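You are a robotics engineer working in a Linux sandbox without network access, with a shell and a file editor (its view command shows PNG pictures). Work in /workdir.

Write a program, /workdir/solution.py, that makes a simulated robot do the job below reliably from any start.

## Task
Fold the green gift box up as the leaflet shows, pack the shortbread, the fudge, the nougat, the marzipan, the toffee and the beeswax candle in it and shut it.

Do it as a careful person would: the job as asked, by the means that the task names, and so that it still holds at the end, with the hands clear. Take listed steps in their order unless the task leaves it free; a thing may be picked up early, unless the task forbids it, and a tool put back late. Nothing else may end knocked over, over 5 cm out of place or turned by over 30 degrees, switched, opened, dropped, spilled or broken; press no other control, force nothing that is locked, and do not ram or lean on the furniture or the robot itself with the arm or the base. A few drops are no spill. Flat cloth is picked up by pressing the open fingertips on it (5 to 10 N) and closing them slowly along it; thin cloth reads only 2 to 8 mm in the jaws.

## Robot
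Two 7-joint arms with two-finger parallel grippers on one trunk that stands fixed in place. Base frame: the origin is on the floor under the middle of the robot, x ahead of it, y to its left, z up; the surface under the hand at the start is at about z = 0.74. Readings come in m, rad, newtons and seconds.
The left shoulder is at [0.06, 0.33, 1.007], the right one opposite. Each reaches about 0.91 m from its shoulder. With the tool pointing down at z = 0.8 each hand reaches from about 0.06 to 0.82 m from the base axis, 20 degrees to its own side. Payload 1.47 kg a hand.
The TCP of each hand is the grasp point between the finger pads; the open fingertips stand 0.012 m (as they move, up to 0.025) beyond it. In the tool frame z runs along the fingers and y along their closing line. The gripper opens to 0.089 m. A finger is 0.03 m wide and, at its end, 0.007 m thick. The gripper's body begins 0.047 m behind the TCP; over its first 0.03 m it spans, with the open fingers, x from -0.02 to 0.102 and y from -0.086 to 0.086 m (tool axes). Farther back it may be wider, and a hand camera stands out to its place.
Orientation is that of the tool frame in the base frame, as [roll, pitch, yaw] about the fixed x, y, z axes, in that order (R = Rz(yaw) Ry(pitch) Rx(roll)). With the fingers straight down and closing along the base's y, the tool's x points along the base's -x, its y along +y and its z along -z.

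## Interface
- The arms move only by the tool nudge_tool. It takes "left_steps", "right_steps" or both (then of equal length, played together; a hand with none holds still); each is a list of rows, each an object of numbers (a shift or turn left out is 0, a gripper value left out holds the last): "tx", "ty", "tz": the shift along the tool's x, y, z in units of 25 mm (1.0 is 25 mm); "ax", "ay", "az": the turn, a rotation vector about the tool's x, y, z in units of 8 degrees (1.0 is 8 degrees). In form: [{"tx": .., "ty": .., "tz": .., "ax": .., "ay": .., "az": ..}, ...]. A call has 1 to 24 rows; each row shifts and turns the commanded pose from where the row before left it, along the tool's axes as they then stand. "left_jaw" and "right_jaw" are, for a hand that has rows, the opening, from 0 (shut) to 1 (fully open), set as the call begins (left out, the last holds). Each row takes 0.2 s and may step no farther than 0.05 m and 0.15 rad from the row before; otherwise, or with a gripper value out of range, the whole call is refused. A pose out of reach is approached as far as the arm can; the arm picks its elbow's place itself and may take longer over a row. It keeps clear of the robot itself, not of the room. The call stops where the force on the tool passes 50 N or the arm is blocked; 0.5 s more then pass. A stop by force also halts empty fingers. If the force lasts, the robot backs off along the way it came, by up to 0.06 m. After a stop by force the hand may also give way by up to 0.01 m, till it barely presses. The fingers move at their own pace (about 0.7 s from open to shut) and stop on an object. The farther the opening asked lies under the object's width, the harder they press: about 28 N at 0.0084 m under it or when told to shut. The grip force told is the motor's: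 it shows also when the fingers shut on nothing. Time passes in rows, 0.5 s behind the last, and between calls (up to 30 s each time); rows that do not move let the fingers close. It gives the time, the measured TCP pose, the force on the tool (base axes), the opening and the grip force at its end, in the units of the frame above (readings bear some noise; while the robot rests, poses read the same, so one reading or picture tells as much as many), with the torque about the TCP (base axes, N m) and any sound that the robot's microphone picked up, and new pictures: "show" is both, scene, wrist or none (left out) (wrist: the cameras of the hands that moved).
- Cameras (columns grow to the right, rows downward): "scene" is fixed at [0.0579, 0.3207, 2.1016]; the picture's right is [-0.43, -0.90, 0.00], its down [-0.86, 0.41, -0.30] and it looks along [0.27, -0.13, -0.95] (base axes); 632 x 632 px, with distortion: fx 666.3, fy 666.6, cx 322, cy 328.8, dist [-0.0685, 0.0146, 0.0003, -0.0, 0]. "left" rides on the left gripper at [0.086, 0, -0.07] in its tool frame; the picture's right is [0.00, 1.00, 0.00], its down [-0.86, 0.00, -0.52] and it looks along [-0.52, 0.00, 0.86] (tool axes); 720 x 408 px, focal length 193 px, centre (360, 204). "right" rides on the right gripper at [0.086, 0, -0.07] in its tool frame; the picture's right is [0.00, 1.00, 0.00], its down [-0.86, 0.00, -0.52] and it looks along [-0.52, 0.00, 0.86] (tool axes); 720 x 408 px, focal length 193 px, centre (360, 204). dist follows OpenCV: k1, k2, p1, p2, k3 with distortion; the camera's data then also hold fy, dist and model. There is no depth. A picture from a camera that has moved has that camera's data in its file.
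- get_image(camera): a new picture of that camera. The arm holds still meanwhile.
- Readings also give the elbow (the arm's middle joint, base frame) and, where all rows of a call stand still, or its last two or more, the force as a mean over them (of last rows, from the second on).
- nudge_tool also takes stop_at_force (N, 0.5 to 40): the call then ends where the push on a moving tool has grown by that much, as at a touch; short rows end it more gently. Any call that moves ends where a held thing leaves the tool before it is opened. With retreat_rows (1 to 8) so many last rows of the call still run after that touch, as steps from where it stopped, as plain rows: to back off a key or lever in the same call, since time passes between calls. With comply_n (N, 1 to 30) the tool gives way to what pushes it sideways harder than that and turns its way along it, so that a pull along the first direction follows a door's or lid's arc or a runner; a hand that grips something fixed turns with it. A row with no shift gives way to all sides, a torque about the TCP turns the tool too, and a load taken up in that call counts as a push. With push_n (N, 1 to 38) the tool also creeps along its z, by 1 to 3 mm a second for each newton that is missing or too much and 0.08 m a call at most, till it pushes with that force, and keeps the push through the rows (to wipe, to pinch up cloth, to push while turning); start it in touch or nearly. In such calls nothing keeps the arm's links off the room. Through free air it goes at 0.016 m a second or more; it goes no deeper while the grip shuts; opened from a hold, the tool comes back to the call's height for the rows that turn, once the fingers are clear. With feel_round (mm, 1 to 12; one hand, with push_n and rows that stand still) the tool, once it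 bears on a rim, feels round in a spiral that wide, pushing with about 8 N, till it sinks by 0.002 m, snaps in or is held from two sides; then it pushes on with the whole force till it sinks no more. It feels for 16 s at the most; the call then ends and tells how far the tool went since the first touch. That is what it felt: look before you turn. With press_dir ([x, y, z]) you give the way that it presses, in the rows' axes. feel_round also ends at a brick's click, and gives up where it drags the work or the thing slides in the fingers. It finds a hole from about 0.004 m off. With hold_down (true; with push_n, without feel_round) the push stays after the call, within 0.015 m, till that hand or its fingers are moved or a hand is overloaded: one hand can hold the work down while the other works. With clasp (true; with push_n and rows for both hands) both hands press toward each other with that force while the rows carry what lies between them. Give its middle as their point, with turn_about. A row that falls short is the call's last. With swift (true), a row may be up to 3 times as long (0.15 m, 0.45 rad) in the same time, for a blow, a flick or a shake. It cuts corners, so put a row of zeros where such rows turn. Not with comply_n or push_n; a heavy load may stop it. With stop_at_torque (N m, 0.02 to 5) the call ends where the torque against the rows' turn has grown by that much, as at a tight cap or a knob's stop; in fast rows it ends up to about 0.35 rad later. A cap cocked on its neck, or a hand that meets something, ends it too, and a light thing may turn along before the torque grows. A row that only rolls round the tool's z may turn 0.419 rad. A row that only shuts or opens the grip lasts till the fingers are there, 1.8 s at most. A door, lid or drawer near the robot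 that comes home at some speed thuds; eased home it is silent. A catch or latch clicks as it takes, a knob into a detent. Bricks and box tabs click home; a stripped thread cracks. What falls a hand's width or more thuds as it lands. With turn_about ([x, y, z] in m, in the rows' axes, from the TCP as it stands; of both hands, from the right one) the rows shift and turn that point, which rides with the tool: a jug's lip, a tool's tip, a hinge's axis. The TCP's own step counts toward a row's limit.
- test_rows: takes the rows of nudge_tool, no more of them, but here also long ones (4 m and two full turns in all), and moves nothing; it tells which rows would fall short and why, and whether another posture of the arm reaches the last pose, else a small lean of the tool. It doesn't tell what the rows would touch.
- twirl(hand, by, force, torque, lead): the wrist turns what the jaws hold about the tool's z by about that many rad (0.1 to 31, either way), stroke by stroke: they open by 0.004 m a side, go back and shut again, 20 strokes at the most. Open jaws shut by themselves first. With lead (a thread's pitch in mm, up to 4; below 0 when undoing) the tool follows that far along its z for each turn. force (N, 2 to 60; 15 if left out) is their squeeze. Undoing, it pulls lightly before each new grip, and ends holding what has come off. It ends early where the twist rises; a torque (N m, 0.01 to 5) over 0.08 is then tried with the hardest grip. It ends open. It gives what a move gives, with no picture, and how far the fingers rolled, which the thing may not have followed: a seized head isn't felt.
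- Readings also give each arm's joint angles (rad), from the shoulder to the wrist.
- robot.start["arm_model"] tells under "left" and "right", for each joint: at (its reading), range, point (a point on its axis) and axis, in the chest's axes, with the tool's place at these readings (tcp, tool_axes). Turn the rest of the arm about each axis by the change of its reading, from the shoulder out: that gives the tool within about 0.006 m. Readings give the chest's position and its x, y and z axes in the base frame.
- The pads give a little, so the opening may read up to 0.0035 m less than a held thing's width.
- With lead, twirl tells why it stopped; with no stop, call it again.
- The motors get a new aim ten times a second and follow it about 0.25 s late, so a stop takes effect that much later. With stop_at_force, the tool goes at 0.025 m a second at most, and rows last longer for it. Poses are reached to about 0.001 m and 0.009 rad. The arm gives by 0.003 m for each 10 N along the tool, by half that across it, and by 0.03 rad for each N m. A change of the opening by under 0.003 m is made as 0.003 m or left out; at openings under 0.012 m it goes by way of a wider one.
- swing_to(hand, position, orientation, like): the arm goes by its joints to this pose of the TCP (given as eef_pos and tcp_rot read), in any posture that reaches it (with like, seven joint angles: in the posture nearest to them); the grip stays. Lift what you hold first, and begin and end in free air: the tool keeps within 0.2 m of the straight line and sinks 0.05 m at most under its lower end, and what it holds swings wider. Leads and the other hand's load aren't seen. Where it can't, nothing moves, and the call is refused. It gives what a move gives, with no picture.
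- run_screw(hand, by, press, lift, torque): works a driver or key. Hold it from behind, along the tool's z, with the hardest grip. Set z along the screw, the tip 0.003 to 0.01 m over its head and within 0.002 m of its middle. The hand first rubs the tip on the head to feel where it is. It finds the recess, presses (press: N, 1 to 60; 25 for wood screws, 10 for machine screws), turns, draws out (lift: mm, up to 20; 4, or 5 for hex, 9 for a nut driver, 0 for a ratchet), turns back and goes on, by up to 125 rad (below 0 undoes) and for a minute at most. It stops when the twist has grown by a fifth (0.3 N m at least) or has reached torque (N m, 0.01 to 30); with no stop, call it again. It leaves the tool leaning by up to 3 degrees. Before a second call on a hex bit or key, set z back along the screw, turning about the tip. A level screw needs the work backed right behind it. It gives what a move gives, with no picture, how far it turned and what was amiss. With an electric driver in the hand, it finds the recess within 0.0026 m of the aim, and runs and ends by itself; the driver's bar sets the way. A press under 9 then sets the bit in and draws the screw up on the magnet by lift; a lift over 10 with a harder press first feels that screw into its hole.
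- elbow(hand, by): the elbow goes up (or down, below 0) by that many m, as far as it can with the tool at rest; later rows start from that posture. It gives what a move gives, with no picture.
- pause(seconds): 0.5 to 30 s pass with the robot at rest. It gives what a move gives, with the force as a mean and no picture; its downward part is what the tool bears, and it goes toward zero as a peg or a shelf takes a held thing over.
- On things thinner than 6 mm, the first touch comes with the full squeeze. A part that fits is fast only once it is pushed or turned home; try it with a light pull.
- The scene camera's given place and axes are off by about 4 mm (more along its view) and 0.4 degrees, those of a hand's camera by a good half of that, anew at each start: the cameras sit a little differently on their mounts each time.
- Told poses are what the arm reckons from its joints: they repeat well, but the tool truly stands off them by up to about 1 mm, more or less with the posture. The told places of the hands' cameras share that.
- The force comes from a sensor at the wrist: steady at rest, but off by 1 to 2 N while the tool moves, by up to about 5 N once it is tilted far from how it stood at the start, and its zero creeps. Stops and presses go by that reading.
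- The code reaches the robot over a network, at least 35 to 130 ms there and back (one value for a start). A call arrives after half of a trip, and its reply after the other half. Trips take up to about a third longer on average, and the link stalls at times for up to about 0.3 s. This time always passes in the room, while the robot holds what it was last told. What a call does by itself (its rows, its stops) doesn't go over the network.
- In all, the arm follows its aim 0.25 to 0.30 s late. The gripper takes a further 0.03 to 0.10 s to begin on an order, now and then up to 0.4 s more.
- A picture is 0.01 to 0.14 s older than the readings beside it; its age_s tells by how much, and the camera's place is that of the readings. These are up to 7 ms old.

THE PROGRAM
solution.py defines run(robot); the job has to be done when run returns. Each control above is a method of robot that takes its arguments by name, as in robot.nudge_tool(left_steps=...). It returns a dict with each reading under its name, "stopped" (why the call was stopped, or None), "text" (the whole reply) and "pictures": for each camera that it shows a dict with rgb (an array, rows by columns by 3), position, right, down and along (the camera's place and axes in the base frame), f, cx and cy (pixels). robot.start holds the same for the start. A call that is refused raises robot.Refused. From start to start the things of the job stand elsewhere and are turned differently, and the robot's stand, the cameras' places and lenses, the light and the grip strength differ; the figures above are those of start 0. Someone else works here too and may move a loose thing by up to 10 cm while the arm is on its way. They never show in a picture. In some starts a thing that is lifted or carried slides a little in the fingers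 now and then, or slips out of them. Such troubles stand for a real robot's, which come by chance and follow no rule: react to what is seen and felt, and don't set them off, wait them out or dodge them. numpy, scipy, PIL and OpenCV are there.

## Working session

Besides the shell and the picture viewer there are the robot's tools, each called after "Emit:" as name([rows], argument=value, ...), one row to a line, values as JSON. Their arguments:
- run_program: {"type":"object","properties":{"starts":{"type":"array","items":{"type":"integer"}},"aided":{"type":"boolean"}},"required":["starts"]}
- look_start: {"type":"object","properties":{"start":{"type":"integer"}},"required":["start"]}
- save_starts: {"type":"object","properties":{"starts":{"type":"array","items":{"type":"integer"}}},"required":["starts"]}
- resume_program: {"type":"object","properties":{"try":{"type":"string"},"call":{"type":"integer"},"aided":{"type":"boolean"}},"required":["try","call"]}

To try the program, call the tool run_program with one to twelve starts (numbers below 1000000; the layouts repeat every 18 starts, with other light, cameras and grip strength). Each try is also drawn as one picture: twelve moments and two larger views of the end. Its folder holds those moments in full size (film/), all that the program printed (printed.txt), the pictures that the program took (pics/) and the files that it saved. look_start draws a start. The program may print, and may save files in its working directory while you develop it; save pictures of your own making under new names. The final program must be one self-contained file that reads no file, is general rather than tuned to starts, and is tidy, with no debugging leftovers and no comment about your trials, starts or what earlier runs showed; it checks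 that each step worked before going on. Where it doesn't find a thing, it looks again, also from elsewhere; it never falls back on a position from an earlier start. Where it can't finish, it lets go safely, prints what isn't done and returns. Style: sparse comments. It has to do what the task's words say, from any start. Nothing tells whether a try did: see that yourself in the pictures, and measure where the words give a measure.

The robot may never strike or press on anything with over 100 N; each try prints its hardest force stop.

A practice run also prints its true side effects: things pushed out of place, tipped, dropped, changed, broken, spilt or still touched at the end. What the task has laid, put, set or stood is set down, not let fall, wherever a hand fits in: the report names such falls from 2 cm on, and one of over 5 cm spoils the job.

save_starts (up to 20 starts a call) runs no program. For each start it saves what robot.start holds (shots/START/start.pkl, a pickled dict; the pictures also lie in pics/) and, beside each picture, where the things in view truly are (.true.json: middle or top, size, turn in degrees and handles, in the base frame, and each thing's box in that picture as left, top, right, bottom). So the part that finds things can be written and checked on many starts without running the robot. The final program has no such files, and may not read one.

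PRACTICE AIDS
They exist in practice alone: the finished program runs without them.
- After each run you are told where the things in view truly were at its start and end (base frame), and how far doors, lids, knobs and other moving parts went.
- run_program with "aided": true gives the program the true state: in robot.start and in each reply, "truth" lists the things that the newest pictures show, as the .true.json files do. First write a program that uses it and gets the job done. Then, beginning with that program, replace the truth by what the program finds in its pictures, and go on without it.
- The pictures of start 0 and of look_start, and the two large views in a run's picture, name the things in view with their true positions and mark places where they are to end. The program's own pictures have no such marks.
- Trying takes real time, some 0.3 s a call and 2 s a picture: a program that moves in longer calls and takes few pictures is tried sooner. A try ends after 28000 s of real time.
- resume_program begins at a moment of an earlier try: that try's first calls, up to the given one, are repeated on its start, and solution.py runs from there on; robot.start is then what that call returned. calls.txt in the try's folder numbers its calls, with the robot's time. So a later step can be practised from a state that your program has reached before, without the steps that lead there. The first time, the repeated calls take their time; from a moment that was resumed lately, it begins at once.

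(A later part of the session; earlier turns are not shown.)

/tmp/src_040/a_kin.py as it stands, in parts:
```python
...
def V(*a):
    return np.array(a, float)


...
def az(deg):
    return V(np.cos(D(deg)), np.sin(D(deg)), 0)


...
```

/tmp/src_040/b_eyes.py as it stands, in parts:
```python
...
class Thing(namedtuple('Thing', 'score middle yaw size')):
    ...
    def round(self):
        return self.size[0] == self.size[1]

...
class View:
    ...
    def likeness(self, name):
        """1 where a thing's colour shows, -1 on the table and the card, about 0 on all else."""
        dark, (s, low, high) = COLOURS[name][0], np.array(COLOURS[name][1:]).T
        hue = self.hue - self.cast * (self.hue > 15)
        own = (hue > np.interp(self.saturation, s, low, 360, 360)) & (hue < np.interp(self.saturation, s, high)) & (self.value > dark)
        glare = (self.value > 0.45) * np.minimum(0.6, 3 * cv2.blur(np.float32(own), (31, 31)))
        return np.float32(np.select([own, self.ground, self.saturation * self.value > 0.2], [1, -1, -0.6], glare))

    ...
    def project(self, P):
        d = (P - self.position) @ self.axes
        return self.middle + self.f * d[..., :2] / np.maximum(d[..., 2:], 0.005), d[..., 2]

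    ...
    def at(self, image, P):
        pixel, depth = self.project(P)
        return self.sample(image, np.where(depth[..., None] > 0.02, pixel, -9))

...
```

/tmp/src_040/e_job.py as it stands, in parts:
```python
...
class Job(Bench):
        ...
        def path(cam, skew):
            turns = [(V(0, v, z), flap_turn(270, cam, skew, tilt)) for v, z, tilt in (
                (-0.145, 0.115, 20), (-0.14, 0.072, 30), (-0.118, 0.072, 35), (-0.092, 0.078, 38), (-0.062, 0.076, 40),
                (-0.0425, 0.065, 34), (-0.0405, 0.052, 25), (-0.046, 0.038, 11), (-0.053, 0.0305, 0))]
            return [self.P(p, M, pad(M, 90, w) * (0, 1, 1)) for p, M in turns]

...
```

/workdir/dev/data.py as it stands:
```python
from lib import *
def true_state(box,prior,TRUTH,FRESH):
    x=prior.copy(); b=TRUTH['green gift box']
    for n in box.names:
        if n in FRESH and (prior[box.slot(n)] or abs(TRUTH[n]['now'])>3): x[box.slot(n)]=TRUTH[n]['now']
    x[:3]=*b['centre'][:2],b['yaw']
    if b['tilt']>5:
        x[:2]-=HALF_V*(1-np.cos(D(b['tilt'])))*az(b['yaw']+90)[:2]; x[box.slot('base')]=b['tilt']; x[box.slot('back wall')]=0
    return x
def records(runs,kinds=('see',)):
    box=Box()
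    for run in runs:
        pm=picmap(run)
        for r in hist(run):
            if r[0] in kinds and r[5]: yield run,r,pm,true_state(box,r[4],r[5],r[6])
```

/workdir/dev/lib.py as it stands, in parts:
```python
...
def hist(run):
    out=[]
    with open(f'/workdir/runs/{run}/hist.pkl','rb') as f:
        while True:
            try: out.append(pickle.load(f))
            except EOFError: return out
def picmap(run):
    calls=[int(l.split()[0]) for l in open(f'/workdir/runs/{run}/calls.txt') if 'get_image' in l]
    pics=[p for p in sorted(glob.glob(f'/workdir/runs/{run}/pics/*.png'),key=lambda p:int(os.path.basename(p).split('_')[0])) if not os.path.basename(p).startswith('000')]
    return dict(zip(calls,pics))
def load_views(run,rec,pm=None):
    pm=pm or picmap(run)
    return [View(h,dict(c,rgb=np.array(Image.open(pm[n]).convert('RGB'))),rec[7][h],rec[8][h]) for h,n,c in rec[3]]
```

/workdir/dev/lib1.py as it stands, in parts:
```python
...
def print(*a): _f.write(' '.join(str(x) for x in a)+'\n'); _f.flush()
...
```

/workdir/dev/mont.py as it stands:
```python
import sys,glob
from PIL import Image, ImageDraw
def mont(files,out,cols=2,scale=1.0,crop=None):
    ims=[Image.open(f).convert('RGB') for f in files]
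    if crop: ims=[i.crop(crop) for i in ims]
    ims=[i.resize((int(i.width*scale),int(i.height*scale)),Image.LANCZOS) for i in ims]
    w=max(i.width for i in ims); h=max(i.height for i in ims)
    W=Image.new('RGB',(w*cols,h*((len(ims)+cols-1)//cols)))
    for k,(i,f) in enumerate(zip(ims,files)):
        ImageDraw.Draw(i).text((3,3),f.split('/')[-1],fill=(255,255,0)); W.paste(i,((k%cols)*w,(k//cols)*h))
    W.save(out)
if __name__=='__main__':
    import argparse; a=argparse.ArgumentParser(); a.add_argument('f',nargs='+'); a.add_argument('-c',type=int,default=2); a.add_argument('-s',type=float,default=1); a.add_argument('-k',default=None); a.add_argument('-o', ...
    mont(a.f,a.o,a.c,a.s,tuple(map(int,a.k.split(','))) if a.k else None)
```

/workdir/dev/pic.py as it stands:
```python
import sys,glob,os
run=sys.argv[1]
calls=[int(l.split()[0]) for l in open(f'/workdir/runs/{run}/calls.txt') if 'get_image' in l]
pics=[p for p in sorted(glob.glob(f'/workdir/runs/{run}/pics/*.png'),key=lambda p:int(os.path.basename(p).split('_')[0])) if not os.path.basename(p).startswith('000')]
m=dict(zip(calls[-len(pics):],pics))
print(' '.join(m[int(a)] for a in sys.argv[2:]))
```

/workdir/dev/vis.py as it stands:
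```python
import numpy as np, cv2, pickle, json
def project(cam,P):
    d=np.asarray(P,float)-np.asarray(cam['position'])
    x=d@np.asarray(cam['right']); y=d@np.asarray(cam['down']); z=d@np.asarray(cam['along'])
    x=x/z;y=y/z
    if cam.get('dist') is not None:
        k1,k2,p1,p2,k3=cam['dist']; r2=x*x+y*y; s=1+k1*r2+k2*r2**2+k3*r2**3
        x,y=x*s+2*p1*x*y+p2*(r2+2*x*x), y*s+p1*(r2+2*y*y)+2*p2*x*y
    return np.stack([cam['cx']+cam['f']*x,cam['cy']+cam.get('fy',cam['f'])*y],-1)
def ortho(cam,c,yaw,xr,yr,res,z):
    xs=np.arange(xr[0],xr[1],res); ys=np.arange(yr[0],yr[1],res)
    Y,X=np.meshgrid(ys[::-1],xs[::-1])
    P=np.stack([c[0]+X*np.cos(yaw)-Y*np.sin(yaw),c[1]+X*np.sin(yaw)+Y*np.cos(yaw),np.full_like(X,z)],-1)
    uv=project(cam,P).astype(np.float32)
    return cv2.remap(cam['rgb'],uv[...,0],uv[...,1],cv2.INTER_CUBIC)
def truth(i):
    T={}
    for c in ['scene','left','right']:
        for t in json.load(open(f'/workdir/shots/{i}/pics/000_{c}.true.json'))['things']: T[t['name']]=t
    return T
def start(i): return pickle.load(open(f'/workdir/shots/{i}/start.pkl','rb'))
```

```bash
cd /workdir; sed -n '/STEP packing the shortbread/,$p' runs/040_start4/log.txt | grep -v "spot2" | cut -c1-200; grep spot2 runs/040_start4/log.txt | tail -8 | cut -c1-200
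```

```text
STEP packing the shortbread ('shortbread',)
arrange right score 1.00 cost 0.00 0 moves 1 -168.0
resync [ 1.   0.9 -2.8] [ 0.002 -0.002  0.002]
straighten right [ 1.33 -1.33 -0.63  2.86 -0.61  1.55 -2.24]
arrange right score 1.00 cost 0.00 0 moves 1 -168.0
arrange right score 1.00 cost 0.39 0 moves 1 -111.0
#346 spot1 shortbread 0.84 local [-138.6 -293.7    0. ] 72.0 err [-0.3 -0.5] 0 tilt 0 z [0.74, 0.76]
#348 spot1 shortbread 0.05 local [-162.1 -266.4    0. ] 114.0 err [-85.3  11.5] 46 tilt 0 z [0.74, 0.76]
RETRY
arrange right score 1.00 cost 0.00 0 moves 1 -168.0
arrange right score 1.00 cost 0.04 0 moves 1 -138.0
arrange right score 1.00 cost 0.88 0 moves 1 -115.0
#354 spot1 shortbread 0.90 local [ -77.9 -284.1    0. ] 68.0 err [-0.3 -1.5] 0 tilt 0 z [0.74, 0.76]
#356 spot1 shortbread 0.91 local [ -77.9 -284.1    0. ] 68.0 err [-0.3 -1.5] 0 tilt 0 z [0.74, 0.76]
#358 grip 0.036 0.0359 16.5 t=556.3 r p=[ -77.8 -284.     7.3] F=[-0.6 -0.4  4.3]  
arrange right score 0.37 cost 0.00 0 moves 1 -90.0
#362 see () t=560.6 agree=[118.  19.] d=[ 0.2 -1.5  0.1] err [-0.1 -2.   0.3] base=0 fw=89 wt=88 iw=92 bw=36 tuck=54? ns=89 nfe=90 nbe=84 nwg=95 fs=90? ffe=90? fbe=85? fwg=99?
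   stopped: stopped in row 8 (right hand): the force on the tool changed by as much as was asked; the commanded pose now lies on the row's line, as far along as t
#364 set 0.0359 16.4 t=564.8 r p=[-53.1  30.2  10.3] F=[0.  0.1 0.5]  
#367 spot1 shortbread 0.91 local [-52.9  31.1   3. ] 94.0 err [ 0.3 -0. ] 1 tilt 0 z [0.743, 0.763]
STEP packing the fudge ('fudge',)
arrange right score 1.00 cost 0.00 0 moves 1 -168.0
arrange right score 1.00 cost 0.00 0 moves 1 -168.0
arrange right score 1.00 cost 0.86 0 moves 1 153.0
#374 spot1 fudge 0.86 local [-103.3 -107.3    0. ] 156.0 err [-1.1  1. ] 0 tilt 0 z [0.74, 0.76]
#376 spot1 fudge 0.81 local [-102.4 -108.3    0. ] 156.0 err [-0.1  0. ] 0 tilt 0 z [0.74, 0.76]
   stopped: stopped in row 3 (right hand): the force on the tool changed by as much as was asked; the commanded pose now lies on the row's line, as far along as t
RETRY
arrange right score 1.00 cost 0.00 0 moves 1 -168.0
arrange right score 1.00 cost 0.00 0 moves 1 -168.0
arrange right score 1.00 cost 1.02 0 moves 1 63.0
#383 spot1 fudge 0.77 local [-101.4 -108.4    0. ] 156.0 err [0.9 0. ] 0 tilt 0 z [0.74, 0.76]
#385 spot1 fudge 0.68 local [-101.4 -108.4    0. ] 156.0 err [0.9 0. ] 0 tilt 0 z [0.74, 0.76]
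#387 grip 0.056 0.0549 10.6 t=606.5 r p=[-102.  -109.5    3.1] F=[ 0.1 -0.3  0.1]  
arrange right score 1.00 cost 0.00 0 moves 1 180.0
resync [ 0.1 -0.9 -2.4] [-0.005  0.002 -0.005]
#392 see () t=613.2 agree=[135.  21.] d=[ 1.9  7.3 -0.1] err [-1.2 -0.7  0.2] base=1 fw=89 wt=88 iw=92 bw=36 tuck=55? ns=89 nfe=90? nbe=84 nwg=96? fs=89 ffe=90? fbe=84 fwg=97?
#394 set 0.0549 10.1 t=617.1 r p=[ 1.7 33.5  7. ] F=[-0.3 -0.1  0.3]  
#397 spot1 fudge 0.83 local [ 1.  33.1  3. ] 94.0 err [ 1.  -0.6] 1 tilt 0 z [0.743, 0.763]
STEP packing the nougat ('nougat',)
arrange right score 1.00 cost 0.00 0 moves 1 -168.0
arrange right score 1.00 cost 0.00 0 moves 1 -168.0
arrange right score 1.00 cost 0.44 0 moves 1 -115.0
#403 spot1 nougat 0.84 local [ -16.8 -228.4    0. ] 68.0 err [-1.2  0.3] 0 tilt 0 z [0.74, 0.76]
#405 spot1 nougat 0.87 local [ -16.8 -228.4    0. ] 68.0 err [-1.2  0.3] 0 tilt 0 z [0.74, 0.76]
#407 grip 0.026 0.0252 13.2 t=637.0 r p=[ -16.2 -227.9   11.9] F=[-0.  -0.1  0.4]  
arrange right score 1.00 cost 0.00 0 moves 1 -90.0
#412 see () t=649.1 agree=[141.   8.] d=[ 5.2 33.6 11.2] err [-1.  -1.   0.4] base=1 fw=89 wt=87 iw=92 bw=36 tuck=55? ns=91? nfe=90 nbe=84? nwg=96? fs=89 ffe=90 fbe=84 fwg=97?
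   stopped: stopped in row 8 (right hand): the force on the tool changed by as much as was asked; the commanded pose now lies on the row's line, as far along as t
#414 set 0.0252 13.7 t=654.3 r p=[52.  30.2 15.2] F=[ 0.4 -0.   0.8]  
#417 spot1 nougat 0.88 local [51.8 29.   3. ] 104.0 err [-0.1 -1. ] 0 tilt 0 z [0.743, 0.763]
STEP packing the marzipan ('marzipan',)
berth [ 0.402  0.148 14.412] [-0.01 -0.06 -4.  ]
FAILED there is no free way for a hand
#381 spot2 nougat 0.67 local [ -13.8 -222.6    0. ] 68.0 err [-0.1 -1. ] 0 tilt 0 z [0.74, 0.76]
#381 spot2 marzipan 0.74 local [-107.1 -190.2    0. ] 116.0 err [-0.1 -1. ] 1 tilt 0 z [0.74, 0.759]
#381 spot2 toffee 0.73 local [ -23.5 -304.2    0. ] 0 err [-0.1 -2. ] -14 tilt 0 z [0.74, 0.759]
#381 spot2 candle 0.84 local [  46.4 -134.9    0. ] 0 err [2.9 0. ] -1 tilt 0 z [0.74, 0.761]
#401 spot2 nougat 0.78 local [ -16.7 -227.4    0. ] 68.0 err [-1.2  1.3] 0 tilt 0 z [0.74, 0.76]
#401 spot2 marzipan 0.85 local [-109.1 -196.2    0. ] 116.0 err [-0.2  0.3] 1 tilt 0 z [0.74, 0.759]
#401 spot2 toffee 0.82 local [ -25.3 -310.1    0. ] 0 err [-0.2 -0.7] -14 tilt 0 z [0.74, 0.759]
#401 spot2 candle 0.84 local [  42.2 -140.6    0. ] 0 err [0.8 1.3] -1 tilt 0 z [0.74, 0.761]
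```

View /workdir/runs/040_start4/film.png

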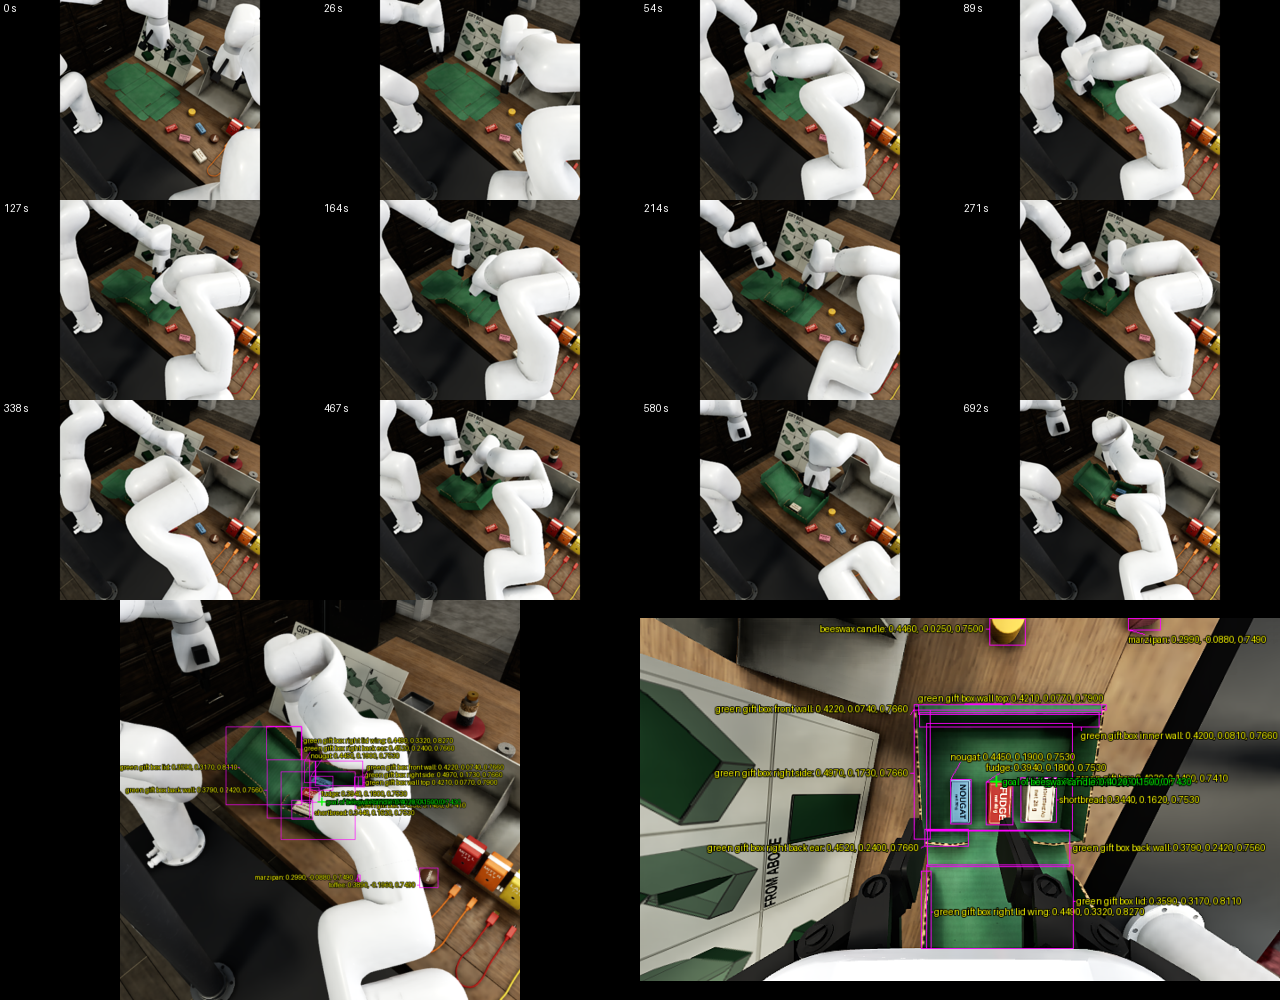

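```bash
cd /workdir; cat dev/fake.py | head -120; python - <<'E'
import sys; sys.path.insert(0,'dev')
from lib import *
for r in hist('040_start4'):
    if r[0]=='call' and 406<=r[1]:
        o=r[4]; print(r[1],r[2],r[3],o['clock'],'R',o['right_eef_pos'],o['right_tcp_rot'],o['right_joint angles'],o['left_eef_pos'])
E
```

```text
import sys,os,re; sys.path.insert(0,'/workdir/dev')
import numpy as np, kin3 as K, vis
from scipy.spatial.transform import Rotation as Rot
class Fake:
    dry=True
    class Refused(Exception): pass
    def __init__(s,i):
        st=vis.start(i); s.arm={h:K.Arm(st,h) for h in('left','right')}
        s.q={h:np.array(st[h+'_joint angles']) for h in s.arm}; s.w={h:0.0888 for h in s.arm}
        s.cmd={h:(np.array(st[h+'_eef_pos']),Rot.from_euler('xyz',st[h+'_tcp_rot']).as_matrix()) for h in s.arm}
        s.T=vis.truth(i); s.start=st; s.t=0; s.push={}; s.gap=1; s.bad=[]; s.n=0; s.pics=0; s.trail=[]
    def reply(s):
        o=dict(clock=round(s.t,1),stopped=None,text='clock click',pictures={}); s.n+=1; s.trail.append(np.r_[s.q['right'],s.cmd['right'][0]])
        for h in s.arm:
            p,M=s.cmd[h]; w=s.w[h]
            o.update({h+'_eef_pos':p,h+'_tcp_rot':Rot.from_matrix(M).as_euler('xyz'),h+'_joint angles':s.q[h],h+'_gripper_width':w,h+'_ft_force':np.zeros(3)+s.push.get(h,0),h+'_torque':np.zeros(3),h+'_finger_force':20})
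        return o
    def nudge_tool(s,**a):
        H=[h for h in s.arm if h+'_steps' in a]; n=len(a[H[0]+'_steps']); assert 1<=n<=24
        for h in H:
            if h+'_jaw' in a: s.w[h]=a[h+'_jaw']*0.0888
        s.push={H[0]:-s.cmd[H[0]][1]@np.array(a['press_dir'])*a['push_n']} if 'press_dir' in a else {}
        for k in range(n):
            for h in H:
                r=a[h+'_steps'][k]; p,M=s.cmd[h]; t=np.array([r[x] for x in('tx','ty','tz')])*0.025; v=np.radians([8*r[x] for x in('ax','ay','az')])
                assert np.linalg.norm(t)<=0.0501 and (np.linalg.norm(v)<=0.1501 or np.linalg.norm(v[:2])<1e-6 and abs(v[2])<0.419)
                s.cmd[h]=(p+M@t,M@K.rotvec(v)); q=s.arm[h].ik(s.cmd[h],s.q[h])
                if q is None or s.arm[h].slack(q)<-0.02: s.bad.append(s.step()+':'+h[0]+'reach')
                if q is not None: s.q[h]=q
            g=K.segment_gaps(*[s.arm[h].capsules(s.q[h],s.w[h]) for h in s.arm]).min(); s.gap=min(s.gap,g)
            if g<0.004: s.bad.append(s.step()+':gap')
        s.t+=0.2*n+0.7; return s.reply()
    def step(s):
        m=re.findall(r'STEP (.*?) \(',open('log.txt').read()); return ''.join(w[0] for w in m[-1].split())+str(len(m)) if m else 'survey'
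    def swing_to(s,hand,position,orientation,like):
        s.cmd[hand]=(np.array(position),Rot.from_euler('xyz',orientation).as_matrix()); s.q[hand]=np.array(like); s.t+=5; return s.reply()
    def pause(s,seconds): s.t+=seconds; return s.reply()
    def get_image(s,camera): s.pics+=1; return dict(pictures={camera:s.start['pictures'][camera]})
def load(f):
    G={}; exec(compile(open('/workdir/solution.py').read(),'/workdir/solution.py','exec'),G)
    B=G['Bench']
    def hold(j,h,spot,M,force):
        j.g.move({h:[j.stance(spot,M)[1]]}); j.held=h,spot,M; f.t+=3
    def ft(j,names,views):
        for n in names: j.things[n]=G['Thing'](1,np.r_[f.T[n]['centre'][:2],.74],f.T[n]['yaw']*(f.T[n]['size'][0]>.05),G['THINGS'][n])
    def spot(j,n,v,e,gap): j.things[n]=e; return True
    G['View'].clear=lambda v,P:np.ones(P.shape[:2],bool)
    def see(j,*a): f.pics+=2
    G["Eyes"].track=lambda e,s,*a:s
    B.hold=hold; B.find_things=ft; B.see=see; G['Job'].spot=spot; G['Eyes'].fits=lambda *a:True
    return G
def one(i):
    d=f'/tmp/dry/{i}'; os.makedirs(d,exist_ok=True); os.chdir(d)
    f=Fake(i); G=load(f); import time; t=time.process_time()
    G['print']=lambda *a:None; G['run'](f)
    log=open('log.txt').read(); out=''
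    for l in log.split('\n'):
        if l.startswith('STEP'): out+='|'
        m=re.match(r'arrange (\w+) score (\S+) cost (\S+) \S+ moves (\d)',l)
        if m: out+=m[1][0].upper()+('' if float(m[2])>=.7 else m[2][1:])+('' if float(m[3])<.15 else '/'+m[3].lstrip('0'))
        if l.startswith('berth'): v=[float(x) for x in re.findall(r'-?\d+\.\d*',l)]; out+=f'({v[0]+v[3]:.2f},{v[1]+v[4]:.2f},{v[2]+v[5]:.0f})'.replace('0.','.')
        if l.startswith('FAILED'): out+=' '+l
    return f"{i} t={f.t:.0f} n={f.n}+{f.pics} cpu={time.process_time()-t:.0f} gap={f.gap:.3f} {out} {sorted(set(f.bad))}"
if __name__=='__main__':
    from multiprocessing import Pool
    with Pool(2) as p:
        for r in p.imap(one,[int(x) for x in sys.argv[1:]] or range(18)): print(r,flush=True)
406 nudge_tool {'stop_at_force': 8} 635.1 R [0.3964, -0.1063, 0.7747] [-3.14, -0.349, -1.949] [-0.553, 1.363, 1.531, 2.089, -1.297, 1.765, -2.81] [0.3616, 0.5303, 0.9498]
407 nudge_tool {'right_jaw': 0.23648648648648646} 637.0 R [0.3964, -0.1063, 0.7748] [-3.14, -0.349, -1.949] [-0.553, 1.363, 1.531, 2.089, -1.297, 1.765, -2.81] [0.3616, 0.5303, 0.9498]
408 nudge_tool {} 638.4 R [0.3964, -0.1062, 0.8403] [-3.142, -0.349, -1.949] [-0.567, 1.29, 1.662, 2.058, -1.175, 1.85, -2.826] [0.3616, 0.5303, 0.9498]
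409 nudge_tool {'right_jaw': 0.23648648648648646} 644.2 R [0.424, 0.0371, 0.8397] [3.035, 0.326, 1.113] [0.026, 0.935, 1.189, 1.62, -0.923, 1.58, 0.274] [0.3616, 0.5303, 0.9498]
410 nudge_tool {'right_jaw': 0.23648648648648646} 649.1 R [0.4466, 0.1563, 0.8388] [3.141, -0.349, -1.51] [0.665, 1.025, 0.651, 0.97, -0.709, 1.621, 2.737] [0.3616, 0.5303, 0.9498]
413 nudge_tool {} 651.8 R [0.4427, 0.1986, 0.8039] [-3.141, -0.355, -1.319] [0.824, 1.197, 0.595, 0.719, -0.766, 1.63, 2.55] [0.3616, 0.5303, 0.9499]
414 nudge_tool {'stop_at_force': 5} 654.3 R [0.4427, 0.1984, 0.778] [-3.141, -0.355, -1.319] [0.819, 1.223, 0.583, 0.744, -0.768, 1.58, 2.564] [0.3616, 0.5303, 0.9498]
415 nudge_tool {'right_jaw': 0.38513513513513514} 655.7 R [0.4427, 0.1984, 0.778] [-3.141, -0.355, -1.319] [0.819, 1.223, 0.583, 0.744, -0.768, 1.58, 2.564] [0.3616, 0.5303, 0.9498]
416 nudge_tool {} 657.4 R [0.4433, 0.198, 0.8501] [-3.141, -0.353, -1.317] [0.862, 1.164, 0.565, 0.627, -0.73, 1.721, 2.501] [0.3616, 0.5303, 0.9498]
418 nudge_tool {'right_jaw': 0.5608108108108107} 689.9 R [0.4435, 0.1965, 0.8927] [3.138, -0.344, -1.318] [0.951, 1.182, 0.408, 0.424, -0.604, 1.827, 2.405] [0.3616, 0.5303, 0.9498]
419 nudge_tool {'left_jaw': 0.0} 691.6 R [0.4434, 0.1964, 0.8927] [3.138, -0.345, -1.318] [0.955, 1.187, 0.407, 0.415, -0.602, 1.833, 2.402] [0.3611, 0.5299, 0.98]
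```

```bash
cd /workdir; for s in 11 25; do echo == $s; sed -n '/STEP packing the toffee/,/STEP packing the bees/p' runs/040_start$s/log.txt | grep -v "spot2 candle\|resync\|straighten" | cut -c1-150; done; echo == 0;  sed -n '/STEP packing the shortbread/,/STEP packing the fudge/p' runs/040_start0/log.txt | grep -v "spot2\|resync\|straighten" | cut -c1-150
```

```text
== 11
STEP packing the toffee ('toffee',)
arrange right score 1.00 cost 0.00 0 moves 1 -170.0
arrange right score 1.00 cost 0.22 0 moves 1 -140.0
#408 spot2 toffee 0.77 local [  78.  -345.8    0. ] 0 err [-0.3 -1.3] -47 tilt 0 z [0.74, 0.759]
arrange right score 1.00 cost 0.96 0 moves 1 -35.0
#411 spot1 toffee 0.68 local [  80.1 -345.     0. ] 0 err [ 1.7 -0.3] -47 tilt 0 z [0.74, 0.759]
#413 spot1 toffee 0.72 local [  80.1 -345.     0. ] 0 err [ 1.7 -0.3] -47 tilt 0 z [0.74, 0.759]
#415 grip 0.043 0.0408 17.1 t=667.0 r p=[  82.2 -344.9   15.2] F=[0.3 0.6 6.4]  
arrange right score 1.00 cost 0.00 0 moves 1 -90.0
   stopped: stopped in row 4 (right hand): the held thing left the tool; the commanded pose is now the measured one
RETRY
arrange right score 1.00 cost 0.04 0 moves 1 -140.0
arrange right score 1.00 cost 0.04 0 moves 1 -140.0
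#423 spot2 toffee 0.78 local [  30.9 -312.3    0. ] 0 err [-0.3 -1.3] -12 tilt 0 z [0.74, 0.759]
arrange right score 1.00 cost 0.68 0 moves 1 85.0
#426 spot1 toffee 0.89 local [  31.  -311.3    0. ] 0 err [-0.3 -0.3] -12 tilt 0 z [0.74, 0.759]
#428 spot1 toffee 0.83 local [  31.  -311.3    0. ] 0 err [-0.3 -0.3] -12 tilt 0 z [0.74, 0.759]
#430 grip 0.043 0.0424 18.2 t=693.7 r p=[  31.  -305.9    8.4] F=[ 0.1  0.1 -0.1]  
arrange right score 1.00 cost 0.00 0 moves 1 -90.0
#435 see () t=701.4 agree=[162.  21.] d=[ 0.5 -0.7  0. ] err [-0.8 -1.1 -0.6] base=0 fw=89 wt=87 iw=92 bw=38 tuck=35? ns=89 nfe=90 nbe=85(-5) nwg=98? 
#437 set 0.0424 18.2 t=705.0 r p=[-50.7 -35.4  11.7] F=[ 0.1 -0.   0. ]  
#440 spot1 toffee 0.52 local [-51.1 -20.9   3. ] 0 err [-0.7  9.4] -17 tilt 0 z [0.743, 0.762]
RETRY
arrange right score 1.00 cost 0.00 0 moves 1 -170.0
arrange right score 1.00 cost 0.00 0 moves 1 -170.0
#445 spot2 toffee 0.51 local [-52.3 -32.2   0. ] 0 err [-0.8 -2.1] -17 tilt 0 z [0.743, 0.762]
arrange right score 1.00 cost 0.04 0 moves 1 -140.0
arrange right score 1.00 cost 0.04 0 moves 1 -140.0
#450 spot2 toffee 0.35 local [  86.  -535.5    0. ] 0 err [ 184.2 -490.1] -17 tilt 0 z [0.743, 0.762]
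arrange right score 1.00 cost 0.00 0 moves 1 -170.0
arrange right score 1.00 cost 0.18 0 moves 1 -170.0
#456 spot2 toffee 0.62 local [-52.3 -32.2   0. ] 0 err [-0.8 -2.1] -17 tilt 0 z [0.743, 0.762]
arrange right score 1.00 cost 0.94 0 moves 1 -125.0
#459 spot1 toffee 0.62 local [-48.9 -28.5   0. ] 0 err [2.2 1.9] -17 tilt 0 z [0.743, 0.762]
#461 spot1 toffee 0.52 local [-49.9 -28.4   0. ] 0 err [1.2 1.9] -17 tilt 0 z [0.743, 0.762]
   stopped: stopped in row 6 (right hand): the force on the tool changed by as much as was asked; the commanded pose now lies on the row's line, as fa
RETRY
arrange right score 1.00 cost 0.00 0 moves 1 -170.0
arrange right score 1.00 cost 0.00 0 moves 1 -170.0
#467 spot2 toffee 0.51 local [-53.2 -31.1   0. ] 0 err [-1.8 -1.1] -17 tilt 0 z [0.743, 0.762]
arrange right score 1.00 cost 0.04 0 moves 1 -140.0
arrange right score 1.00 cost 0.00 0 moves 1 -170.0
#474 spot2 toffee 0.25 local [-51.9  46.1   0. ] 0 err [-7.8 75.9] -17 tilt 0 z [0.743, 0.762]
arrange right score 0.98 cost 0.04 0 moves 1 -140.0
arrange right score 1.00 cost 0.18 0 moves 1 -170.0
#479 spot2 toffee 0.61 local [-52.2 -31.2   0. ] 0 err [-0.8 -1.1] -17 tilt 0 z [0.743, 0.762]
arrange right score 1.00 cost 1.21 0 moves 1 -5.0
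#482 spot1 toffee 0.71 local [-54.2 -31.    0. ] 0 err [-2.8 -1.1] -17 tilt 0 z [0.743, 0.762]
#484 spot1 toffee 0.66 local [-54.2 -31.    0. ] 0 err [-2.8 -1.1] -17 tilt 0 z [0.743, 0.762]
   stopped: stopped in row 3 (right hand): the force on the tool changed by as much as was asked; the commanded pose now lies on the row's line, as fa
RETRY
arrange right score 1.00 cost 0.00 0 moves 1 -170.0
arrange right score 1.00 cost 0.00 0 moves 1 -170.0
#490 spot2 toffee 0.52 local [-52.3 -32.2   0. ] 0 err [-0.8 -1.1] -17 tilt 0 z [0.743, 0.762]
arrange right score 1.00 cost 0.04 0 moves 1 -140.0
arrange right score 1.00 cost 0.04 0 moves 1 -140.0
#496 spot2 toffee 0.37 local [  85.9 -536.5    0. ] 0 err [ 184.2 -490.1] -17 tilt 0 z [0.743, 0.762]
arrange right score 1.00 cost 0.00 0 moves 1 -170.0
arrange right score 1.00 cost 0.18 0 moves 1 -170.0
#502 spot2 toffee 0.62 local [-52.4 -33.2   0. ] 0 err [-0.8 -2.1] -17 tilt 0 z [0.743, 0.762]
arrange right score 1.00 cost 1.19 0 moves 1 -65.0
#505 spot1 toffee 0.67 local [-51.9 -28.2   0. ] 0 err [-0.8  2.9] -17 tilt 0 z [0.743, 0.762]
#507 spot1 toffee 0.64 local [-52.8 -27.2   0. ] 0 err [-1.8  3.9] -17 tilt 0 z [0.743, 0.762]
#509 grip 0.043 0.0429 18.3 t=869.0 r p=[-50.9 -32.4   9.7] F=[-0.1  0.   0. ]  
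arrange right score 1.00 cost 0.00 0 moves 1 -90.0
#513 see () t=872.5 agree=[157.  19.] d=[ 0.  -0.5  0.3] err [ 0.2 -0.6 -0.3] base=0 fw=89 wt=87 iw=92 bw=38 tuck=34? ns=89 nfe=90 nbe=85(-5) nwg=96? 
#515 set 0.0429 18.5 t=876.1 r p=[-50.3 -36.    9.4] F=[-0.3 -0.1  1.1]  
#518 spot1 toffee 0.64 local [-50.2 -33.    3. ] 0 err [-0.5  1.7] 8 tilt 0 z [0.743, 0.762]
STEP packing the beeswax candle ('beeswax candle',)
== 25
STEP packing the toffee ('toffee',)
arrange right score 1.00 cost 0.04 0 moves 1 -143.0
arrange right score 1.00 cost 0.18 0 moves 1 -173.0
#408 spot2 toffee 0.76 local [ 106.2 -202.5    0. ] 0 err [0.1 0.4] -79 tilt 0 z [0.74, 0.759]
arrange right score 1.00 cost 1.21 0 moves 1 172.0
#410 spot1 toffee 0.68 local [ 105.4 -201.4    0. ] 0 err [-0.9  1.4] -79 tilt 0 z [0.74, 0.759]
#412 spot1 toffee 0.62 local [ 104.4 -201.2    0. ] 0 err [-1.9  1.4] -79 tilt 0 z [0.74, 0.759]
#414 grip 0.043 0.042 18.6 t=692.7 r p=[ 100.5 -200.6    9.6] F=[ 0.1 -0.   0.4]  
arrange right score 1.00 cost 0.00 0 moves 1 -90.0
#419 see () t=702.7 agree=[104.   7.] d=[-0.1  0.2 -0. ] err [-1.  -0.4 -0.2] base=0 fw=89 wt=87 iw=92 bw=38 tuck=55? ns=89(+3) nfe=90 nbe=85 nwg=98? 
#421 set 0.042 18.0 t=706.5 r p=[-49.6 -36.3  12.6] F=[ 0.7  0.5 -0.1]  
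#424 spot1 toffee 0.50 local [-50.6 -20.8   3. ] 0 err [-2.3  9.1] 3 tilt 0 z [0.743, 0.762]
RETRY
arrange right score 1.00 cost 0.00 0 moves 1 -173.0
arrange right score 1.00 cost 0.00 0 moves 1 -173.0
#429 spot2 toffee 0.54 local [-50.5 -29.4   0. ] 0 err [-1.   0.6] 3 tilt 0 z [0.743, 0.762]
arrange right score 1.00 cost 0.00 0 moves 1 -173.0
arrange right score 1.00 cost 0.04 0 moves 1 -143.0
#435 spot2 toffee 0.39 local [  64.4 -581.2    0. ] 0 err [ 188.  -530.4] 3 tilt 0 z [0.743, 0.762]
arrange right score 1.00 cost 0.00 0 moves 1 -173.0
arrange right score 1.00 cost 0.00 0 moves 1 -173.0
#440 spot2 toffee 0.64 local [-50.6 -30.4   0. ] 0 err [-1.  -0.4] 3 tilt 0 z [0.743, 0.762]
arrange right score 1.00 cost 0.98 0 moves 1 -38.0
#443 spot1 toffee 0.67 local [-51.6 -30.2   0. ] 0 err [-2.  -0.4] 3 tilt 0 z [0.743, 0.762]
#445 spot1 toffee 0.69 local [-51.5 -29.3   0. ] 0 err [-2.   0.6] 3 tilt 0 z [0.743, 0.762]
   stopped: stopped in row 7 (right hand): the force on the tool changed by as much as was asked; the commanded pose now lies on the row's line, as fa
RETRY
arrange right score 1.00 cost 0.00 0 moves 1 -173.0
arrange right score 1.00 cost 0.00 0 moves 1 -173.0
#451 spot2 toffee 0.57 local [-50.5 -29.4   0. ] 0 err [-1.   0.6] 3 tilt 0 z [0.743, 0.762]
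arrange right score 1.00 cost 0.00 0 moves 1 -173.0
arrange right score 1.00 cost 0.04 0 moves 1 -143.0
#456 spot2 toffee 0.34 local [  64.1 -583.2    0. ] 0 err [ 188.  -532.4] 3 tilt 0 z [0.743, 0.762]
arrange right score 1.00 cost 0.00 0 moves 1 -173.0
arrange right score 1.00 cost 0.00 0 moves 1 -173.0
#461 spot2 toffee 0.64 local [-50.6 -30.4   0. ] 0 err [-1.  -0.4] 3 tilt 0 z [0.743, 0.762]
arrange right score 1.00 cost 1.03 0 moves 1 -98.0
#464 spot1 toffee 0.69 local [-50.3 -28.4   0. ] 0 err [-1.   1.6] 3 tilt 0 z [0.743, 0.762]
#466 spot1 toffee 0.62 local [-51.3 -28.3   0. ] 0 err [-2.   1.6] 3 tilt 0 z [0.743, 0.762]
#468 grip 0.043 0.0428 18.6 t=815.8 r p=[-51.4 -29.6  11.7] F=[0.3 0.3 0.2]  
arrange right score 1.00 cost 0.00 0 moves 1 -90.0
#472 see () t=818.7 agree=[100.   7.] d=[-0.3 -0.2 -0.1] err [-1.3 -0.6 -0.2] base=0 fw=89 wt=87 iw=92 bw=38 tuck=55? ns=89(+3) nfe=90 nbe=85 nwg=99? 
#474 set 0.0428 18.7 t=822.5 r p=[-50.  -32.3  11.6] F=[ 0.  -0.4  0. ]  
#477 spot1 toffee 0.71 local [-51.3 -32.8   3. ] 0 err [-1.7 -0. ] -4 tilt 0 z [0.743, 0.762]
STEP packing the beeswax candle ('beeswax candle',)
== 0
STEP packing the shortbread ('shortbread',)
arrange right score 1.00 cost 0.00 0 moves 1 -179.0
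arrange right score 1.00 cost 0.18 0 moves 1 -179.0
arrange right score 1.00 cost 1.47 0 moves 1 -178.0
#339 spot1 shortbread 0.78 local [  53.4 -105.6    0. ] 16.0 err [ 0.2 -0.2] 0 tilt 0 z [0.74, 0.76]
#341 spot1 shortbread 0.73 local [  53.1 -106.6    0. ] 16.0 err [ 0.2 -1.2] 0 tilt 0 z [0.74, 0.76]
   stopped: stopped in row 2 (right hand): the force on the tool changed by as much as was asked; the commanded pose now lies on the row's line, as fa
RETRY
arrange right score 1.00 cost 0.00 0 moves 1 -179.0
arrange right score 1.00 cost 0.18 0 moves 1 -179.0
arrange right score 1.00 cost 1.63 0 moves 1 -88.0
#349 spot1 shortbread 0.88 local [  52.6 -104.4    0. ] 16.0 err [-0.8  0.8] 0 tilt 0 z [0.74, 0.76]
#351 spot1 shortbread 0.89 local [  52.4 -105.4    0. ] 16.0 err [-0.8 -0.2] 0 tilt 0 z [0.74, 0.76]
#353 grip 0.058 0.0595 16.5 t=554.6 r p=[  52.8 -106.4    5.9] F=[ 0.  -0.3 -0.1]  
arrange right score 1.00 cost 0.00 0 moves 1 -0.0
#357 see () t=559.8 agree=[120.  21.] d=[ 1.2 -0.4  0.4] err [ 0.4 -2.5 -0.2] base=0 fw=89 wt=86 iw=93 bw=38 tuck=55? ns=89 nfe=90 nbe=85(-4) nwg=94(+
#359 set 0.0595 16.1 t=563.8 r p=[-52.8  28.7   9.1] F=[-0.3 -0.2  1.5]  
#362 spot1 shortbread 0.92 local [-54.7  27.6   3. ] 106.0 err [-1.5 -0.8] 1 tilt 0 z [0.743, 0.763]
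STEP packing the fudge ('fudge',)
```

```bash
cd /workdir; python dev/mont.py $(python dev/pic.py 040_start11 440 445 456 518) -c 2 -k 130,0,590,400 -s 1.3; cat dev/tfind.py; grep -h "spot1" runs/040_start*/log.txt | grep "0.743" | awk '{print $3, $4}' | sort -k1,1 -k2,2n | awk '{a[$1]=a[$1]" "$2} END{for(k in a) print k, substr(a[k],1,80)}'
```

```text
import sys; sys.path.insert(0,'/workdir/dev')
from data import *
def test(E,v,T,names,tag,out,centre):
    for n in names:
        t=T[n]; c=V(*t['centre'][:2],t['foot_top_z'][0]); px,d=v.project(c)
        vis_=v.sees(px,d) and 20<px[1]<225 and d<.42
        if c[2]>.742 or len(names)==1: s,m,y,z=E.find(n,[v],c+V(.004,-.003,0),0.025)
        else: s,m,y,z=E.find(n,[v],V(centre[0],centre[1]-.24,TABLE),0.36)
        if (z!=THINGS[n])!=(t['tilt']>45) or t['tilt']>45: print('posture',tag,n,round(s,2),z,t['tilt'],((m-c)*1000).round(1))
        out.append((tag,n,vis_,s,np.linalg.norm((m-c)[:2])*1000,abs((y-t['yaw']+90)%180-90)*(t['size'][0]>.05),c[2]>.742))
def one(a):
    out=[]
    if isinstance(a,int):
        st=start(a); E=Eyes(st); T=truth(a)
        test(E,[v for v in E.views(st) if v.hand==R][0],T,THINGS,f'shot{a}',out,V(*T['green gift box']['centre']))
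    else:
        E=Eyes(start(0)); k=0
        for run,r,pm,x in records([a],('see','spot')):
            k+=1
            if r[0]=='spot' or k%5==1: test(E,load_views(run,r,pm)[-1],r[5],[r[2]] if r[0]=='spot' else [n for n in THINGS if n in r[6] and r[5][n]['foot_top_z'][0]<.742],f'{a}#{r[1]}',out,V(*x[:2],.74))
    return out
if __name__=='__main__':
    from multiprocessing import Pool
    with Pool(2) as p: O=sum(p.map(one,sys.argv[1:] or list(range(18))+[f'038_start{i}' for i in(13,3,1,7,8,12)],1),[])
    for n in THINGS:
        good=[o for o in O if o[1]==n and o[2] and o[4]<12]; bad=[o for o in O if o[1]==n and o[4]>=12]
        print(n,len(good),'score',np.percentile([o[3] for o in good],(0,10,50)).round(2),'in box',[round(o[3],2) for o in good if o[6]],'err',np.percentile([o[4] for o in good],(50,100)).round(1),max(o[5] for o in good),'false',sorted((round(o[3],2),o[0]) for o in bad)[-2:],'missed',[(o[0],round(o[3],2)) for o in bad if o[2]][:5])
fudge  0.73 0.75 0.76 0.77 0.78 0.78 0.79 0.80 0.81 0.81 0.81 0.83 0.84 0.85 0.85 0.86
shortbread  0.77 0.83 0.84 0.84 0.85 0.85 0.85 0.86 0.87 0.87 0.88 0.89 0.89 0.90 0.90 0.90
candle  0.64 0.70 0.72 0.75 0.75 0.78 0.78 0.80 0.80 0.81 0.81 0.82 0.82 0.82 0.83 0.84
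toffee  0.50 0.52 0.52 0.58 0.62 0.62 0.64 0.64 0.64 0.65 0.66 0.66 0.67 0.67 0.67 0.68
marzipan  0.61 0.65 0.67 0.70 0.71 0.73 0.73 0.74 0.74 0.75 0.75 0.76 0.77 0.78 0.78 0.79
nougat  0.75 0.77 0.84 0.86 0.86 0.86 0.87 0.87 0.87 0.88 0.88 0.88 0.89 0.89 0.89 0.89
```

View /workdir/pics/m.png

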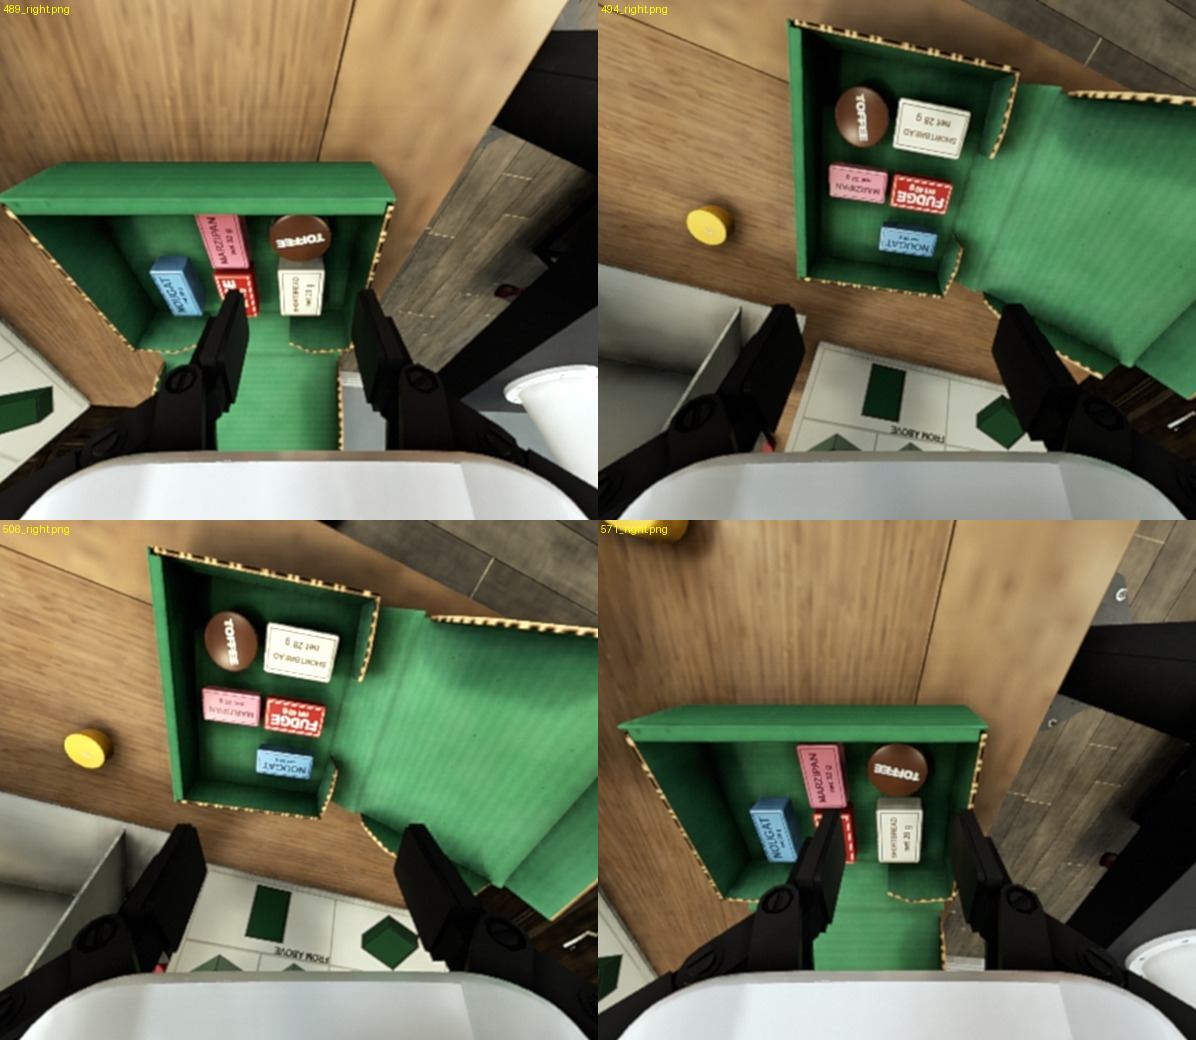

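```bash
cd /workdir; cat dev/data.py | head -30; python - <<'E'
import sys; sys.path.insert(0,'dev')
from lib import *
tiles=[]
for run,calls in (('040_start11',(440,445,456)),('040_start25',(424,429,440))):
    pm=picmap(run)
    for r in hist(run):
        if r[0]=='spot' and r[1] in calls and r[2]=='toffee':
            t=r[5]['toffee']; c=V(*t['centre'][:2],t['foot_top_z'][1])
            for v in load_views(run,r,pm):
                px,d=v.project(c); x,y=px.astype(int); k=int(0.04*v.f/d)
                if y-k<0: continue
                lk=v.likeness('toffee'); a=cv2.resize(np.uint8(v.picture['rgb'][y-k:y+k,x-k:x+k]),(130,130)); b=cv2.resize(np.uint8(127+127*lk[y-k:y+k,x-k:x+k]),(130,130))
                tiles.append(np.vstack([a,np.dstack([b]*3)]))
                P=np.array([c+rr*az(a_) for rr in (.012,.016,.019) for a_ in range(0,360,10)])[None]
                print(run,r[1],'cast',round(float(v.cast),1),'h',np.percentile(v.at(v.hue,P),(10,30,50,70,90)).round(),'s',np.percentile(v.at(v.saturation,P),(10,30,50,90)).round(2),'v',np.percentile(v.at(v.value,P),(10,50,90)).round(2))
Image.fromarray(np.hstack(tiles)).save('pics/m.png')
E
```

```text
from lib import *
def true_state(box,prior,TRUTH,FRESH):
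    x=prior.copy(); b=TRUTH['green gift box']
    for n in box.names:
        if n in FRESH and (prior[box.slot(n)] or abs(TRUTH[n]['now'])>3): x[box.slot(n)]=TRUTH[n]['now']
    x[:3]=*b['centre'][:2],b['yaw']
    if b['tilt']>5:
        x[:2]-=HALF_V*(1-np.cos(D(b['tilt'])))*az(b['yaw']+90)[:2]; x[box.slot('base')]=b['tilt']; x[box.slot('back wall')]=0
    return x
def records(runs,kinds=('see',)):
    box=Box()
    for run in runs:
        pm=picmap(run)
        for r in hist(run):
            if r[0] in kinds and r[5]: yield run,r,pm,true_state(box,r[4],r[5],r[6])
040_start11 440 cast 0.4 h [21. 22. 22. 23. 27.] s [0.31 0.59 0.65 0.72] v [0.3  0.38 0.56]
040_start11 445 cast 0.6 h [21. 22. 24. 27. 31.] s [0.25 0.4  0.51 0.68] v [0.34 0.45 0.77]
040_start11 445 cast 0.6 h [21. 22. 22. 26. 31.] s [0.26 0.42 0.57 0.66] v [0.32 0.41 0.73]
040_start11 456 cast 0.6 h [21. 22. 24. 26. 31.] s [0.27 0.41 0.53 0.68] v [0.32 0.4  0.73]
040_start11 456 cast 0.1 h [21. 22. 23. 25. 31.] s [0.28 0.44 0.56 0.64] v [0.39 0.48 0.84]
040_start25 424 cast 1.6 h [21. 22. 23. 24. 31.] s [0.28 0.54 0.63 0.72] v [0.29 0.34 0.49]
040_start25 429 cast 0.3 h [21. 22. 24. 26. 32.] s [0.24 0.36 0.46 0.68] v [0.37 0.46 0.77]
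040_start25 429 cast 0.4 h [21. 22. 23. 26. 31.] s [0.26 0.42 0.55 0.68] v [0.31 0.37 0.66]
040_start25 440 cast 0.2 h [21. 22. 24. 27. 32.] s [0.25 0.41 0.51 0.68] v [0.35 0.4  0.68]
```

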